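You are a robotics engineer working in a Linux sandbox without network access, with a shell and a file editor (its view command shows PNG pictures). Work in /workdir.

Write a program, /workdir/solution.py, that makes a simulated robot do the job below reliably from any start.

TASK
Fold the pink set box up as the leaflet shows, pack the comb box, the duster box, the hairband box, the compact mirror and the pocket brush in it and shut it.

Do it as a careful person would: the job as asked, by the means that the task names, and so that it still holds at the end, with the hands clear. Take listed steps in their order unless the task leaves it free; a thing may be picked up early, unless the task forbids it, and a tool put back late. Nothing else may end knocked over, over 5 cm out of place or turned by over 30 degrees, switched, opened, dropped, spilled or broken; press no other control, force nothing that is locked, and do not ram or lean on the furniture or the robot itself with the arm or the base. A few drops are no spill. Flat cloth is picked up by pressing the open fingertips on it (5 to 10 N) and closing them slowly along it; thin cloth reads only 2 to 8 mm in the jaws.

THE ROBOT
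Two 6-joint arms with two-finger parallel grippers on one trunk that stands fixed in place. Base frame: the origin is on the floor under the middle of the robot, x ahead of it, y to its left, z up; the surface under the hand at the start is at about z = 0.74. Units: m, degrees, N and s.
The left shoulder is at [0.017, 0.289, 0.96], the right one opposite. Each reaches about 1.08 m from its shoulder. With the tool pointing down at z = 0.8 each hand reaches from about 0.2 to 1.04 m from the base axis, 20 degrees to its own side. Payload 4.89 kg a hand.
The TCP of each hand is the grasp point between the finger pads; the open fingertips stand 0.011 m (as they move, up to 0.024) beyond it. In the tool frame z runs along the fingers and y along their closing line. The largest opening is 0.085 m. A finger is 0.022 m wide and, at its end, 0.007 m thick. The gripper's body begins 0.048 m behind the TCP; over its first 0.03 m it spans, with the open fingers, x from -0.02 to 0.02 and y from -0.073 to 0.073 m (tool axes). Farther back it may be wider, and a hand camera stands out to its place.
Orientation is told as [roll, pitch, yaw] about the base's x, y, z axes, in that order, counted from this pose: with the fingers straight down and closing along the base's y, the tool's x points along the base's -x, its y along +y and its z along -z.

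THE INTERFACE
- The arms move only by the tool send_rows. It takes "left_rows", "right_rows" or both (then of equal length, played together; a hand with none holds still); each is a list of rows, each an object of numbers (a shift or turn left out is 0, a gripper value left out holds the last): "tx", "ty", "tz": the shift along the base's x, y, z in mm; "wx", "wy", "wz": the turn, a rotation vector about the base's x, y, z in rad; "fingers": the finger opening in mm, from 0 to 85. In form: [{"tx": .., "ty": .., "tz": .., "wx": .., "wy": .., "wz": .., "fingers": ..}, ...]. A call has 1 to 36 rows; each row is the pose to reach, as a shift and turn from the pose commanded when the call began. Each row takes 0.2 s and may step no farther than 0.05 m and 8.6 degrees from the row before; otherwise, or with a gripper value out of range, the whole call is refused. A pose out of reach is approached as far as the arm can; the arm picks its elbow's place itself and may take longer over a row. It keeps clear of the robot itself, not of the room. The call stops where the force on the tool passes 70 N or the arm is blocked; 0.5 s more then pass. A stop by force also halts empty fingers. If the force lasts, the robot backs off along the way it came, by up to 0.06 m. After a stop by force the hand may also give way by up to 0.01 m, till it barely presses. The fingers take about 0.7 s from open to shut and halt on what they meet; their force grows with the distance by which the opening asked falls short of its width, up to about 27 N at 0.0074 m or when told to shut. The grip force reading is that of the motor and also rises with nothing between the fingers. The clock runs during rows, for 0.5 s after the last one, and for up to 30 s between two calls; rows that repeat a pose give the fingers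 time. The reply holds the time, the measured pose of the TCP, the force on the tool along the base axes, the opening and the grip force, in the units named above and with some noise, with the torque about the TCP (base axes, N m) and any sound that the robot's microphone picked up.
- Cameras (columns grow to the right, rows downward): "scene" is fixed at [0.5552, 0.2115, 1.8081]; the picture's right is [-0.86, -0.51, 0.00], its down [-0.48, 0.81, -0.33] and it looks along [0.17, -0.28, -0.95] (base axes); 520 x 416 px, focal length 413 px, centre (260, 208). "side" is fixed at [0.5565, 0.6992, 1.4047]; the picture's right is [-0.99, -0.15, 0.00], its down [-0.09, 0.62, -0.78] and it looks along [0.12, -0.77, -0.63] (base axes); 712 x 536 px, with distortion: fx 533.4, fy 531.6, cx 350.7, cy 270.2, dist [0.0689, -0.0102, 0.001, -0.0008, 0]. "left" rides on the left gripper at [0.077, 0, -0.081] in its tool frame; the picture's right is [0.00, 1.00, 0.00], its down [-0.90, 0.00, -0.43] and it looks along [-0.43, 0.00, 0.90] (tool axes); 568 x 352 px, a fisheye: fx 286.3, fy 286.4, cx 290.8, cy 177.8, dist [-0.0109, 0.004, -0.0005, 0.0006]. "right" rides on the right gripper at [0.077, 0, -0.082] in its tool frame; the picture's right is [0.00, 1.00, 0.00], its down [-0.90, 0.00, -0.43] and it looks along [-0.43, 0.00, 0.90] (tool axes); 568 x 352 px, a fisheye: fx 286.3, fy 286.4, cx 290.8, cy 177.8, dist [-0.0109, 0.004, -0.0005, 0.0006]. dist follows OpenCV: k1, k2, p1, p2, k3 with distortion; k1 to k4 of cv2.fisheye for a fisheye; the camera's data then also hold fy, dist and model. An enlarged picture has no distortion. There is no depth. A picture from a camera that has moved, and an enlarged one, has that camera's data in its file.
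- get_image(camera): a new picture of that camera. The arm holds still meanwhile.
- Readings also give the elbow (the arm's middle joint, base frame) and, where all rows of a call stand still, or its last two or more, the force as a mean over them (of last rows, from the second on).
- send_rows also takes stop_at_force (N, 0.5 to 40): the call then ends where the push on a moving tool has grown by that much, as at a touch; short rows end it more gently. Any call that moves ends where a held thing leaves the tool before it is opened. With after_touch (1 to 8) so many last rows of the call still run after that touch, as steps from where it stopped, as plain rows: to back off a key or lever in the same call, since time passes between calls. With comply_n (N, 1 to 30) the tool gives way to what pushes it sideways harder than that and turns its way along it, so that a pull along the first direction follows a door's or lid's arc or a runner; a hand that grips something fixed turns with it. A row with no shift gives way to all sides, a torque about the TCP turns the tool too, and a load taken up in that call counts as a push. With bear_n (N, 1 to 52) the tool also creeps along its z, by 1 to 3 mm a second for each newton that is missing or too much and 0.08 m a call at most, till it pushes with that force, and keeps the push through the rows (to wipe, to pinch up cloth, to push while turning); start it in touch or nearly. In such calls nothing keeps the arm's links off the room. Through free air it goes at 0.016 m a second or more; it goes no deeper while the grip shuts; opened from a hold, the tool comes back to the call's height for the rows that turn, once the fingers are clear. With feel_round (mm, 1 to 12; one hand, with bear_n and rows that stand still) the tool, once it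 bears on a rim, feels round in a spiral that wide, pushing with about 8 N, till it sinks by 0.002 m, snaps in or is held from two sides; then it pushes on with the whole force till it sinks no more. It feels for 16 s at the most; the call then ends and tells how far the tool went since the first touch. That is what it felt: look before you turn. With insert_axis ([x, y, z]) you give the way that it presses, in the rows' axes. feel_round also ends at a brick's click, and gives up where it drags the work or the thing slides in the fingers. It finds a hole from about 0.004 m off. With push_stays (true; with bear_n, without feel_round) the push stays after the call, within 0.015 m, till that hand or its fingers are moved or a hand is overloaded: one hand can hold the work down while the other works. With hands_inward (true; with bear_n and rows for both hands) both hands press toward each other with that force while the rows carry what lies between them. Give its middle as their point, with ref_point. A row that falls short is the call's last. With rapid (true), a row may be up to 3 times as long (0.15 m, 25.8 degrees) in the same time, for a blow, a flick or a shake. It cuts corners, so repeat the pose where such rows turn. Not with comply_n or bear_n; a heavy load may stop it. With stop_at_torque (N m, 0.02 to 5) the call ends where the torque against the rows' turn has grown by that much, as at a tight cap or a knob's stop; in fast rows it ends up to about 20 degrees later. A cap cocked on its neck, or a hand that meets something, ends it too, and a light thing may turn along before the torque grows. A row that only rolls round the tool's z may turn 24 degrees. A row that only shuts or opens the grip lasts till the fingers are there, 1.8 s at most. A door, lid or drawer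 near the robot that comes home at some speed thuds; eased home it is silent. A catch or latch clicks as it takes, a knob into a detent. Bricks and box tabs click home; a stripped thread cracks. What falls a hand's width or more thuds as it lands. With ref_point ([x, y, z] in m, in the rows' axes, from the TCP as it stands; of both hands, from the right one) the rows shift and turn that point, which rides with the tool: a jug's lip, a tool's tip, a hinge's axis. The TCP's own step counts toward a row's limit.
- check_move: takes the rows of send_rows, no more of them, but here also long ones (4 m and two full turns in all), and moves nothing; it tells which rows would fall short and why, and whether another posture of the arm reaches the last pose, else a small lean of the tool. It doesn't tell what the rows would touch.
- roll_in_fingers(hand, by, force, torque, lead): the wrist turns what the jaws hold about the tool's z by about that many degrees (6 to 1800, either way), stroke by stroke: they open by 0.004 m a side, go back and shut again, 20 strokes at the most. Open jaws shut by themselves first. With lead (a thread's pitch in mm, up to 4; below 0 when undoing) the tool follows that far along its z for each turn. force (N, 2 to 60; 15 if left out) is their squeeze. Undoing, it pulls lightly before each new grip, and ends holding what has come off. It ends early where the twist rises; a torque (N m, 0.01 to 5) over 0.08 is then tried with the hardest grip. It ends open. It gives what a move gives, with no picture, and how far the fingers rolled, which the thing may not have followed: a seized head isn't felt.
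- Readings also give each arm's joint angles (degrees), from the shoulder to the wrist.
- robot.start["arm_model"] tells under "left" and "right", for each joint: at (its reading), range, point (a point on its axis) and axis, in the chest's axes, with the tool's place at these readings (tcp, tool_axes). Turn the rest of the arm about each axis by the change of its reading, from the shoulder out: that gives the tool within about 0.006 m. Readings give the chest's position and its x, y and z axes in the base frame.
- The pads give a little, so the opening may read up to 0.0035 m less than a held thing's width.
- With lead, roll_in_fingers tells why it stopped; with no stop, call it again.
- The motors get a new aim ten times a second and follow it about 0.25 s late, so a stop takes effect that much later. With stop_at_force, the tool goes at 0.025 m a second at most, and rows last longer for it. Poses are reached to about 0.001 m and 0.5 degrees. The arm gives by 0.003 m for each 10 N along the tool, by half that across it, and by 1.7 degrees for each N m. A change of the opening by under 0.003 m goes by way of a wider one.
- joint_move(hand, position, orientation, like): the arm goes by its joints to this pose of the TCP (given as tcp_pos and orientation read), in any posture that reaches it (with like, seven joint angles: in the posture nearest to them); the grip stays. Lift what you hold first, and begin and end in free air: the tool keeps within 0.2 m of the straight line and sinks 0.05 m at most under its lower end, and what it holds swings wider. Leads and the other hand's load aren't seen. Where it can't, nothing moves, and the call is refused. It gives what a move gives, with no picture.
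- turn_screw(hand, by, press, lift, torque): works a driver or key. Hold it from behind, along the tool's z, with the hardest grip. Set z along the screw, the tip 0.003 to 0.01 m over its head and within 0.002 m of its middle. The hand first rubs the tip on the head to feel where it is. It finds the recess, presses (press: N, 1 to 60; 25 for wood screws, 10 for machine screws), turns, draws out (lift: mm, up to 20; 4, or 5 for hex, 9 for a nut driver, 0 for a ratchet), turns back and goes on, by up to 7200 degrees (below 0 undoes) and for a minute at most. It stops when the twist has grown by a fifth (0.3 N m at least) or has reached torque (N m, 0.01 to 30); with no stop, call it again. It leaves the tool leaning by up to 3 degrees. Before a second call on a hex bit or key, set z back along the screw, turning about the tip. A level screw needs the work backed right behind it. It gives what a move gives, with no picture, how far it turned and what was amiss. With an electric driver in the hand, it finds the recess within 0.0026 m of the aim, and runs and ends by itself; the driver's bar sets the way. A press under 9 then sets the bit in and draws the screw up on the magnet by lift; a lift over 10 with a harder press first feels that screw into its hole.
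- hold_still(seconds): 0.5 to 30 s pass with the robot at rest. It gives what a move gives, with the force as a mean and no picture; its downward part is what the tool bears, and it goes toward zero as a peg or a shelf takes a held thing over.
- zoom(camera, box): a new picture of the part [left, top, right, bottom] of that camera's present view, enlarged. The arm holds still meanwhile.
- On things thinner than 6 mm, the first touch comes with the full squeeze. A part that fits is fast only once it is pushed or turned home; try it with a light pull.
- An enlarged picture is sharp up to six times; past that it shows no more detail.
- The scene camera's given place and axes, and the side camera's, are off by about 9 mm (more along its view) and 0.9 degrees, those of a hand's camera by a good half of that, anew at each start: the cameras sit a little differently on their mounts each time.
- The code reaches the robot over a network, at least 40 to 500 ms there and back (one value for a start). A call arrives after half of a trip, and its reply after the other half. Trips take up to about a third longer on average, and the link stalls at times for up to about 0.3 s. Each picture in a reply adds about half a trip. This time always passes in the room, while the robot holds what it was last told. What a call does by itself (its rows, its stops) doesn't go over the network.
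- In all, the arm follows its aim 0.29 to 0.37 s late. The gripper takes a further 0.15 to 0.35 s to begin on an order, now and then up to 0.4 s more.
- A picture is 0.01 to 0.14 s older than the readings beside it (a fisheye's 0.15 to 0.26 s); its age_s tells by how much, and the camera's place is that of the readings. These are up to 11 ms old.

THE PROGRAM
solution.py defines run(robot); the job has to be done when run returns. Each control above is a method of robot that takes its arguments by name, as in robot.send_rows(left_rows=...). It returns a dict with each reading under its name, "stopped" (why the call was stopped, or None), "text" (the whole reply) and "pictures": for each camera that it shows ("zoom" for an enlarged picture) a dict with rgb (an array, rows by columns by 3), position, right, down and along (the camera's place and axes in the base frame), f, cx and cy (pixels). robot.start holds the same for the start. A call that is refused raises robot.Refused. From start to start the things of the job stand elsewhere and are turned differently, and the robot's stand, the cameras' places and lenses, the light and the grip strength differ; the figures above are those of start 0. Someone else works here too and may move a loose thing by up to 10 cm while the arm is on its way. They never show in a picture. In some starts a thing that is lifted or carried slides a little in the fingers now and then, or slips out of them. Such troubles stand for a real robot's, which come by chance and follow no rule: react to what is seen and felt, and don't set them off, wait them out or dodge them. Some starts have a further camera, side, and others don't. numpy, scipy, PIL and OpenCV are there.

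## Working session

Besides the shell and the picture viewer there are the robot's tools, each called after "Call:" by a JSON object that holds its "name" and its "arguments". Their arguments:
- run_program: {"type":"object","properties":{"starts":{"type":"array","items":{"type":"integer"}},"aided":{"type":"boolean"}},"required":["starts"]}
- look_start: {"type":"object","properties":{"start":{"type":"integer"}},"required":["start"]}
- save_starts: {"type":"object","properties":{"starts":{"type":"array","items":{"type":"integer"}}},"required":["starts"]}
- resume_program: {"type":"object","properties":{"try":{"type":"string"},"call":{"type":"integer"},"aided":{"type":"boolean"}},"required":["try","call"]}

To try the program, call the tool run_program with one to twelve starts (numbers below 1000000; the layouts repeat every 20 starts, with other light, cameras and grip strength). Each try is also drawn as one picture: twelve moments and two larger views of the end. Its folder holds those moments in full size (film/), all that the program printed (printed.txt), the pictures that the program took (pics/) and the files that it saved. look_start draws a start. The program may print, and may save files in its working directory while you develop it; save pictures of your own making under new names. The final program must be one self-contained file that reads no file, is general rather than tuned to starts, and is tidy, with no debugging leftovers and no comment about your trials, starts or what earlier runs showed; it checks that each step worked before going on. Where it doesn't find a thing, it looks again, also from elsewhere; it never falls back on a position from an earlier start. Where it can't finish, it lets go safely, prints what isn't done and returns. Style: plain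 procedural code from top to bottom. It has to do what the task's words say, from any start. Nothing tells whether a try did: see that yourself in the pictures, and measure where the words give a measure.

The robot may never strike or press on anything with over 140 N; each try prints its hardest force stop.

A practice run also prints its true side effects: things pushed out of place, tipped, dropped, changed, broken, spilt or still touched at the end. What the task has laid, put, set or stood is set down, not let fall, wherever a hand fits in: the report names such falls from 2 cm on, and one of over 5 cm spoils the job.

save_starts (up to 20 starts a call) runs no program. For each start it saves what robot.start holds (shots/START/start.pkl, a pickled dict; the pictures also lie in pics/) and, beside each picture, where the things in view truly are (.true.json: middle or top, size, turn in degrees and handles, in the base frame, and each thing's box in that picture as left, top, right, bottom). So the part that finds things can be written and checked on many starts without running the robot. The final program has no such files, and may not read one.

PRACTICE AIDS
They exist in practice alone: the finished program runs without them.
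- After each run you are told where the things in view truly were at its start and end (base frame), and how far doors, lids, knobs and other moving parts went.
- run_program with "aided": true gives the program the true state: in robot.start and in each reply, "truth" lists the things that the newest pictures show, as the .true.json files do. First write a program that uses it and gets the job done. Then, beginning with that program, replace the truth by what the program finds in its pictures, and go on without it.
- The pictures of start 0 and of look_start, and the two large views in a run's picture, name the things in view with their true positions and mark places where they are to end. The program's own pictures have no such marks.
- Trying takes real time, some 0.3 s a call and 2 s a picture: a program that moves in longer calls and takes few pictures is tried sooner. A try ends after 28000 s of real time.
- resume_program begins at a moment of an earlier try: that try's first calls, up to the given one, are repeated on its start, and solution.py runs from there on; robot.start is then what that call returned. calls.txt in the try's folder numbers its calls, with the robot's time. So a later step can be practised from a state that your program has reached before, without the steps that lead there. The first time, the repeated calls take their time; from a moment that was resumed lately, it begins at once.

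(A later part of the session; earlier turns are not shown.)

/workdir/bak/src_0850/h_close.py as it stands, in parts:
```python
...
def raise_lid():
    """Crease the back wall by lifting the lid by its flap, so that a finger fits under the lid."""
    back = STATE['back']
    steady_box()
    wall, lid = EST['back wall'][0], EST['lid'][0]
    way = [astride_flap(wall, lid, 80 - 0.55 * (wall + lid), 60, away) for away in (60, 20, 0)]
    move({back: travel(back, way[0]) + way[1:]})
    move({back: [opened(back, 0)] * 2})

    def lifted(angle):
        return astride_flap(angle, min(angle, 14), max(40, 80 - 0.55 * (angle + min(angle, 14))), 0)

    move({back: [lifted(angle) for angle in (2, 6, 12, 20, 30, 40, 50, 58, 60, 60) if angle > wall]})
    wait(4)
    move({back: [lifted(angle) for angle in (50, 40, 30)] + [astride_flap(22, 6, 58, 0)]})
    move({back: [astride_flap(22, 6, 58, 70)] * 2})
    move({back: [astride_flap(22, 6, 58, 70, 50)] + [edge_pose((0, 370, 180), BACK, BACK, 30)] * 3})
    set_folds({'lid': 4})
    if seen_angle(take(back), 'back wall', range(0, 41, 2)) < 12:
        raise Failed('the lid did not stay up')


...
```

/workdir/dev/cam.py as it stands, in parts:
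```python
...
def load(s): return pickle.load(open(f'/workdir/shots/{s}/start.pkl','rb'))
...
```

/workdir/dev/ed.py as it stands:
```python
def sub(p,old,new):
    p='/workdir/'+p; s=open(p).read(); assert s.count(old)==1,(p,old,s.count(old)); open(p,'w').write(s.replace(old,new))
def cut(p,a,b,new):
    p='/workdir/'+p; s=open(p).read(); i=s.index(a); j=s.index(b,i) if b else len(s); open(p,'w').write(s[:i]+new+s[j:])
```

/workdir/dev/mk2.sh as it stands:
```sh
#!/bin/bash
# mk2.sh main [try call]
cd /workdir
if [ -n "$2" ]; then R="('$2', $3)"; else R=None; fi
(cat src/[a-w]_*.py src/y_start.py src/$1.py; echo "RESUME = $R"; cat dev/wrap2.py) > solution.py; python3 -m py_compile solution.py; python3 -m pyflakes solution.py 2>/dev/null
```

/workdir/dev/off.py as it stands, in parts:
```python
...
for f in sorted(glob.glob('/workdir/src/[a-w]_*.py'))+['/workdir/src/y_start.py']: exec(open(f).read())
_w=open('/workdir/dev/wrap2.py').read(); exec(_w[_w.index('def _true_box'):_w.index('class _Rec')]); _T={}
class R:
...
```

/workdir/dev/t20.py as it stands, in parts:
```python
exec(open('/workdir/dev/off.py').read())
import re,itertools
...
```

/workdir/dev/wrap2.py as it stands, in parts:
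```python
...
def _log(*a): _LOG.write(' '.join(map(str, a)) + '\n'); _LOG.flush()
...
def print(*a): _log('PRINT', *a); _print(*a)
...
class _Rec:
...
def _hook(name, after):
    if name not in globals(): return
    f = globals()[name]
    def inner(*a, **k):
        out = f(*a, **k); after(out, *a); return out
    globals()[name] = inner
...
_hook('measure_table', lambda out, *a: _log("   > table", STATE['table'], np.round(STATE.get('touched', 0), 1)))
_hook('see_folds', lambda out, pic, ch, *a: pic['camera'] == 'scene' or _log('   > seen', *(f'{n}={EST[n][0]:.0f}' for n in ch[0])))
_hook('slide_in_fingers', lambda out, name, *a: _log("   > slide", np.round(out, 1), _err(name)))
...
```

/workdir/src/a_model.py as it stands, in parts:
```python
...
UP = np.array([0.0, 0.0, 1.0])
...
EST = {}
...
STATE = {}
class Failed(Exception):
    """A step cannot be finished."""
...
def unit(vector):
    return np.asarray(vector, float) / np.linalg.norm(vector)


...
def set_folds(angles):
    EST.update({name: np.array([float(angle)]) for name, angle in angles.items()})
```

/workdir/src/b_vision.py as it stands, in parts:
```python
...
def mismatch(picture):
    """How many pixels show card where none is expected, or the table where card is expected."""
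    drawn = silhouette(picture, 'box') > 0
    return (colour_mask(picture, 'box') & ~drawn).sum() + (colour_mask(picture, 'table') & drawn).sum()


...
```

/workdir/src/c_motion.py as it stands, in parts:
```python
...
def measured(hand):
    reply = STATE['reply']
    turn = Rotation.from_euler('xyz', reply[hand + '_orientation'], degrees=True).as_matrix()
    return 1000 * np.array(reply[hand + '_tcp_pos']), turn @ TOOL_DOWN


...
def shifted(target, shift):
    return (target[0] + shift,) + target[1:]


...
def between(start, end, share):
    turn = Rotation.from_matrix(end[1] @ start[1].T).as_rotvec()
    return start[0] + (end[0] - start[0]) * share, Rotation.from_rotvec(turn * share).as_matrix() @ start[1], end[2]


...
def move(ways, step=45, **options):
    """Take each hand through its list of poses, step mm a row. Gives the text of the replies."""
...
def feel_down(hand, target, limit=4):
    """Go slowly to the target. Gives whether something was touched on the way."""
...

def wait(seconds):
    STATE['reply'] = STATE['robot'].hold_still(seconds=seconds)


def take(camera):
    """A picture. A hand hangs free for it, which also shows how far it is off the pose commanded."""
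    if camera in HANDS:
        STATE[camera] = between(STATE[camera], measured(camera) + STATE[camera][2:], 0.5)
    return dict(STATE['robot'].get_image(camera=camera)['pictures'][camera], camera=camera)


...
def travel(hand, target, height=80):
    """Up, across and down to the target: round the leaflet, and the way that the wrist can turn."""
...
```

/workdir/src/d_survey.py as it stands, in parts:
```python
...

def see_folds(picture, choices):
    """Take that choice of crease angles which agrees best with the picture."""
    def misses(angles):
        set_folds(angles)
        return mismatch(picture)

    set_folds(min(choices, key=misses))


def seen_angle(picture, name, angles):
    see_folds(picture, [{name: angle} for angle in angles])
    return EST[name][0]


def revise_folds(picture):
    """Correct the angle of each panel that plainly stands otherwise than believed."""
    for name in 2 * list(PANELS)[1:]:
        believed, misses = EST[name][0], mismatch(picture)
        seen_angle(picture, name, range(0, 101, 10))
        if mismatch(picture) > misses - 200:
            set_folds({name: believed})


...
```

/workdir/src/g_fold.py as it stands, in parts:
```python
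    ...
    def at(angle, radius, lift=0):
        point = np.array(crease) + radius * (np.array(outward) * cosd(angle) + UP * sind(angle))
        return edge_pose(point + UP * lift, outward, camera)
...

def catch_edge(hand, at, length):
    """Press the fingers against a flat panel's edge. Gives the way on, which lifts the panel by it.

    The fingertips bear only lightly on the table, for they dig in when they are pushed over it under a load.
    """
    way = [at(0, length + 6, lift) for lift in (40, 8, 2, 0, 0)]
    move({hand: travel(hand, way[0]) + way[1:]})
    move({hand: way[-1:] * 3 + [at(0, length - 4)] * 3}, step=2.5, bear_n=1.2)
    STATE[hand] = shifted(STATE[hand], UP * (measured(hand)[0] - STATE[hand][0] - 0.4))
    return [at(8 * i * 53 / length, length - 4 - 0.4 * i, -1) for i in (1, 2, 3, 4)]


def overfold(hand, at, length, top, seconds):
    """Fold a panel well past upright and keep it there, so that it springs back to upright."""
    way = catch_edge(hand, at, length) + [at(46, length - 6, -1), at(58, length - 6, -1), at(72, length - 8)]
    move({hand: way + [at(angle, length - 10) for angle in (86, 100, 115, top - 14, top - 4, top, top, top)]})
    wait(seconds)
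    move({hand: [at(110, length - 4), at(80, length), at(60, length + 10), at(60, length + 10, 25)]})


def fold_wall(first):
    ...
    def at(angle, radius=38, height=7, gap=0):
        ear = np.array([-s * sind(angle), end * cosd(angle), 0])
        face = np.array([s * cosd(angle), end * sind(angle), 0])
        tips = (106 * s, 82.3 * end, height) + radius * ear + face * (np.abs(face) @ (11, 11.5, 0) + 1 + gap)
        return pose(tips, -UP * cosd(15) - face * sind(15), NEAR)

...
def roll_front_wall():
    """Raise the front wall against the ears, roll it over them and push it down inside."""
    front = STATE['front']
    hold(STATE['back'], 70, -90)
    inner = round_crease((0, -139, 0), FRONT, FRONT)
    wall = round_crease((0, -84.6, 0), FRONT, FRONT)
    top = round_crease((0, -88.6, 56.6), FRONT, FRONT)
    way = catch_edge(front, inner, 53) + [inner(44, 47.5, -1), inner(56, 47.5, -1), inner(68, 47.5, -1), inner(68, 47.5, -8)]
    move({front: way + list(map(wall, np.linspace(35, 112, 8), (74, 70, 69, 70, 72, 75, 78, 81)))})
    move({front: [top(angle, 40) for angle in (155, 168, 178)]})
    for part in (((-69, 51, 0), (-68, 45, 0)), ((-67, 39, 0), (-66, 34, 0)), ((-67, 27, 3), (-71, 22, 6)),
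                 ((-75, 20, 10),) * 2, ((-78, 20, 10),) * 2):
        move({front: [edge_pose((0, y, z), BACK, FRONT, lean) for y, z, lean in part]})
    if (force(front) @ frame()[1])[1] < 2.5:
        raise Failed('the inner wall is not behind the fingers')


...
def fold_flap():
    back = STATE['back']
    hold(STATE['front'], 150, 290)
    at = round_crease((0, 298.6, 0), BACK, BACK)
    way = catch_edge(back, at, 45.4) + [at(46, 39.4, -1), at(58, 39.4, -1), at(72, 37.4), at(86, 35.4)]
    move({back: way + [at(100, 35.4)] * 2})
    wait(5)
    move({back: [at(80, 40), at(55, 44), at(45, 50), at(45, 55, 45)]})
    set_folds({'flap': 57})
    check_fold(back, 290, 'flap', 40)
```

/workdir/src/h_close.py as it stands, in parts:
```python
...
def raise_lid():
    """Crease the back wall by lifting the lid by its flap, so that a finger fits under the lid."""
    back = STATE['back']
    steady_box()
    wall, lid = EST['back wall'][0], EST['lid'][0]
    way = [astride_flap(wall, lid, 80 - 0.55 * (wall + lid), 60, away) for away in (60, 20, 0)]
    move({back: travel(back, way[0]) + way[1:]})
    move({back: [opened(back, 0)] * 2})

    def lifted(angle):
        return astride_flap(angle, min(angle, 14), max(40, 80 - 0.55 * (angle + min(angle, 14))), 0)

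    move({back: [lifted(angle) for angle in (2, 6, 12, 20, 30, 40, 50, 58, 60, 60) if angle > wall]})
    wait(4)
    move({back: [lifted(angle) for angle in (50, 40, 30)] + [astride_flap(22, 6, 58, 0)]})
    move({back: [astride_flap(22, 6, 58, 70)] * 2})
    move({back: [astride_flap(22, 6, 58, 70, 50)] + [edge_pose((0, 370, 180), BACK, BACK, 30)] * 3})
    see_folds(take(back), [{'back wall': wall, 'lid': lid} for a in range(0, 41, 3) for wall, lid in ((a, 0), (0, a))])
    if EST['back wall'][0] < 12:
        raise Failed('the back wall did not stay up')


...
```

```bash
cd /workdir; cp -r src bak/src_0930; cat > /tmp/e1.py <<'EOF'
import sys; sys.path.insert(0,'/workdir/dev')
from ed import *
cut('src/g_fold.py','def catch_edge','def overfold','''def catch_edge(hand, at, length):
    """Press the fingers against a flat panel's edge. Gives the way on, which lifts the panel by it to 58 degrees.

    Fingertips that go away from the robot bear only lightly on the table, for under a load they would dig in.
    """
    way = travel(hand, at(0, length + 6, 40)) + [at(0, length + 6, lift) for lift in (8, 1, 1)]
    if at(0, 0)[0][0] - at(0, 10)[0][0] > 5:
        move({hand: way + [at(0, length + 6)]})
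        move({hand: [STATE[hand]] * 3 + [at(0, length - 4)] * 3}, step=2.5, bear_n=1.2)
        STATE[hand] = shifted(STATE[hand], UP * (measured(hand)[0] - STATE[hand][0] - 0.4))
        pushes = (5, 6, 7, 8, 8, 8)
    else:
        move({hand: way + [at(0, length + 6, -2.5)]})
        move({hand: [at(0, length - 4, -3)] * 3}, step=2.5)
        pushes = (4.4, 4.8, 5.2, 5.6, 6, 6)
    angles = [8 * i * 53 / length for i in (1, 2, 3, 4)] + [46, 58]
    return [at(angle, length - push, -1) for angle, push in zip(angles, pushes)]


''')
sub('src/g_fold.py','''    way = catch_edge(hand, at, length) + [at(46, length - 6, -1), at(58, length - 6, -1), at(72, length - 8)]
''','''    way = catch_edge(hand, at, length) + [at(72, length - 8)]
''')
sub('src/g_fold.py','''    way = catch_edge(front, inner, 53) + [inner(44, 47.5, -1), inner(56, 47.5, -1), inner(68, 47.5, -1), inner(68, 47.5, -8)]
''','''    way = catch_edge(front, inner, 53) + [inner(68, 47.5, -1), inner(68, 47.5, -8)]
''')
sub('src/g_fold.py','''    way = catch_edge(back, at, 45.4) + [at(46, 39.4, -1), at(58, 39.4, -1), at(72, 37.4), at(86, 35.4)]
    move({back: way + [at(100, 35.4)] * 2})
''','''    move({back: catch_edge(back, at, 45.4) + [at(72, 37.4), at(86, 35.4), at(100, 35.4), at(100, 35.4)]})
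''')
sub('src/h_close.py','''    see_folds(take(back), [{'back wall': wall, 'lid': lid} for a in range(0, 41, 3) for wall, lid in ((a, 0), (0, a))])
    if EST['back wall'][0] < 12:
        raise Failed('the back wall did not stay up')
''','''    set_folds({'lid': 4})
    if seen_angle(take(back), 'back wall', range(0, 41, 2)) < 12:
        raise Failed('the lid did not stay up')
''')
cut('src/d_survey.py','def see_folds','def revise_folds','''def seen_angle(picture, name, angles):
    """Of these angles, the one at which the panel agrees best with the picture."""
    def misses(angle):
        set_folds({name: angle})
        return mismatch(picture)

    set_folds({name: min(angles, key=misses)})
    return EST[name][0]


''')
sub('dev/wrap2.py','''_hook('see_folds', lambda out, pic, ch, *a: pic['camera'] == 'scene' or _log('   > seen', *(f'{n}={EST[n][0]:.0f}' for n in ch[0])))''',
'''_hook('seen_angle', lambda out, pic, n, *a: pic['camera'] == 'scene' or _log('   > seen', f'{n}={out:.0f}'))''')
EOF
python3 /tmp/e1.py; grep -n "feel_down" src/[a-z]_*.py | grep -v "^src/x_"; for s in 21 56; do echo == $s; grep -n -B6 "meet something" runs/042_start$s/log.txt | cut -c1-220; done
```

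```text
src/c_motion.py:107:def feel_down(hand, target, limit=4):
src/d_survey.py:96:        if feel_down(hand, pose((0, y, -25), camera=camera)):
src/e_items.py:70:    if feel_down(hand, grip_pose(name, grip, 0, breadth + 24)):
src/e_items.py:91:        feel_down(hand, shifted(taken, -4 * UP), 3)
src/e_items.py:123:    feel_down(hand, floor, 3)
src/g_fold.py:112:    if feel_down(hand, astride(28, 50)):
src/h_close.py:34:    if feel_down(front, astride_near_wall(40)):
== 21
243-   > duster box sup=0.94 [ 846. -173.   14.] err=(0.7,0.9,-0.5)
244-[184] close_in t=424.3 
245-[185] close_in pic right 
246-   > duster box sup=0.98 [ 846. -173.   14.] err=(1.6,0.2,-0.6)
247-[186] pick_up t=425.6 
248-[187] pick_up t=427.5 stopped in row 6 (right hand): the force on the tool changed by as much as was asked; the  
249:PRINT Trying to pack the duster box: the fingers meet something above the duster box
== 56
194-   > comb box sup=0.95 [ 639. -560.   80.] err=(0.1,-0.3,-0.5)
195-[145] close_in t=342.1 
196-[146] close_in pic right 
197-   > comb box sup=0.96 [ 639. -559.   79.] err=(0.5,-0.1,-0.6)
198-[147] pick_up t=343.1 
199-[148] pick_up t=344.7 stopped in row 5 (right hand): the force on the tool changed by as much as was asked; the  
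200:PRINT Trying to pack the comb box: the fingers meet something above the comb box
```

```bash
cd /workdir; cat > /tmp/t.py <<'EOF'
import pickle,glob,re,numpy as np,collections
out=collections.defaultdict(list)
for d in sorted(glob.glob('runs/042_start*')):
    L=[l for l in open(d+'/log.txt') if 'changed by as much' in l]
    idx={int(re.match(r'\[(\d+)\] (\w+)',l).group(1)):re.match(r'\[(\d+)\] (\w+)',l).group(2) for l in L}
    with open(d+'/rec.pkl','rb') as f:
        pickle.load(f); i=0
        while True:
            try: n,r=pickle.load(f)
            except EOFError: break
            i+=1
            if i in idx:
                h='left' if '(left hand)' in r['text'] else 'right'
                out[idx[i]].append(round(r[h+'_ft_force'][2],1))
for k,v in out.items(): print(k,sorted(v))
EOF
python3 /tmp/t.py; grep -h -m1 -A0 "changed by as much" runs/042_start21/log.txt | head -2; python3 - <<'EOF'
import pickle
with open('/workdir/runs/042_start21/rec.pkl','rb') as f:
    pickle.load(f)
    for i in range(187): n,r=pickle.load(f)
print(r['text'][:900])
EOF
```

```text
measure_table [0.1, 0.5, 0.6, 0.6, 0.6, 0.6, 0.7, 0.8, 0.8, 0.9, 0.9, 0.9, 1.0, 1.2, 1.2, 1.2, 1.2, 1.3, 1.3, 1.4, 1.6, 1.6, 1.6, 1.6]
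set_down [-1.4, -1.0, -0.8, -0.8, -0.7, -0.7, -0.7, -0.5, -0.5, -0.4, -0.4, -0.3, -0.3, -0.2, -0.1, -0.1, 0.1, 0.1, 0.1, 0.1, 0.1, 0.2, 0.2, 0.2, 0.2, 0.2, 0.2, 0.3, 0.3, 0.3, 0.4, 0.4, 0.4, 0.4, 0.4, 0.5, 0.5, 0.5, 0.5, 0.6, 0.6, 0.6, 0.7, 0.7, 0.7, 0.7, 0.7, 0.7, 0.8, 0.8, 0.8, 0.8, 0.8, 0.8, 0.8, 0.9, 0.9, 0.9, 0.9, 1.0, 1.0, 1.0, 1.0, 1.1, 1.2, 1.3, 1.4, 1.4, 1.4, 1.6, 1.6, 1.6, 1.7, 1.7, 2.0]
pick_up [-0.2, 1.3]
[4] measure_table t=11.0 stopped in row 8 (left hand): the force on the tool changed by as much as was asked; the c 
time_s: 427.5
left_tcp_pos: [0.3706, 0.6364, 1.022]
left_orientation: [-0.3, 0.1, 0.0]
left_ft_force: [-0.1, 0.4, -0.4]
left_moment: [-0.02, 0.02, 0.02]
left_width: 0.0
left_gripper_force: 27.2
left_joint angles: [-55.7, -16.9, 0.0, 122.0, 104.8, 89.9, -55.7]
left_elbow: [-0.0063, 0.3127, 1.3662]
right_tcp_pos: [0.8457, -0.1739, 0.7884]
right_orientation: [-0.2, -0.1, 14.4]
right_ft_force: [0.1, -0.3, -0.2]
right_moment: [-0.02, 0.0, 0.03]
right_width: 0.0523
right_gripper_force: 0.0
right_joint angles: [8.1, 56.7, 0.0, 57.8, 114.7, 90.1, -6.4]
right_elbow: [0.4096, -0.3616, 1.1916]
right joints allow a turn about the tool's z of: [180.0, -160.0]
chest position: [0.0001, 0.0, 0.9601]
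chest axes: [[1.0, 0.0, -0.0001], [0.0, 1.0, 0.0], [0.0001, 0.0, 1.0]]
stops so far: 1, the hardest at 70 N
stopped in row 6 (right hand): the force on the tool changed by as much as was asked; the commanded
```

```bash
cd /workdir; cat > /tmp/e2.py <<'EOF'
import sys; sys.path.insert(0,'/workdir/dev')
from ed import *
cut('src/c_motion.py','def feel_down','def wait','''def feel_down(hand, target, limit=4):
    """Go slowly to the target. Gives whether something was touched on the way.

    A stop well short of the target counts as a touch only when it comes again at the same place.
    """
    while True:
        begin = STATE[hand]
        move({hand: [target]}, step=4, stop_at_force=limit)
        if not STATE['reply']['stopped']:
            return False
        way = target[0] - begin[0]
        gone, whole = (measured(hand)[0] - begin[0]) @ unit(way), np.linalg.norm(way)
        STATE[hand] = between(begin, target, gone / whole)
        if gone < 2.5 or whole - gone < 8:
            return True


''')
EOF
python3 /tmp/e2.py; grep -h "> table" runs/042_start*/log.txt | tr '\n' ' '; dev/mk2.sh z_run
```

```text
   > table 740.1 0    > table 740.0 0    > table 740.0 0    > table 740.0 0    > table 740.0 0    > table 740.1999999999999 0    > table 740.0 0    > table 740.1 0    > table 740.1 0    > table 739.8999999999999 0    > table 740.0 0    > table 740.0 0 
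```

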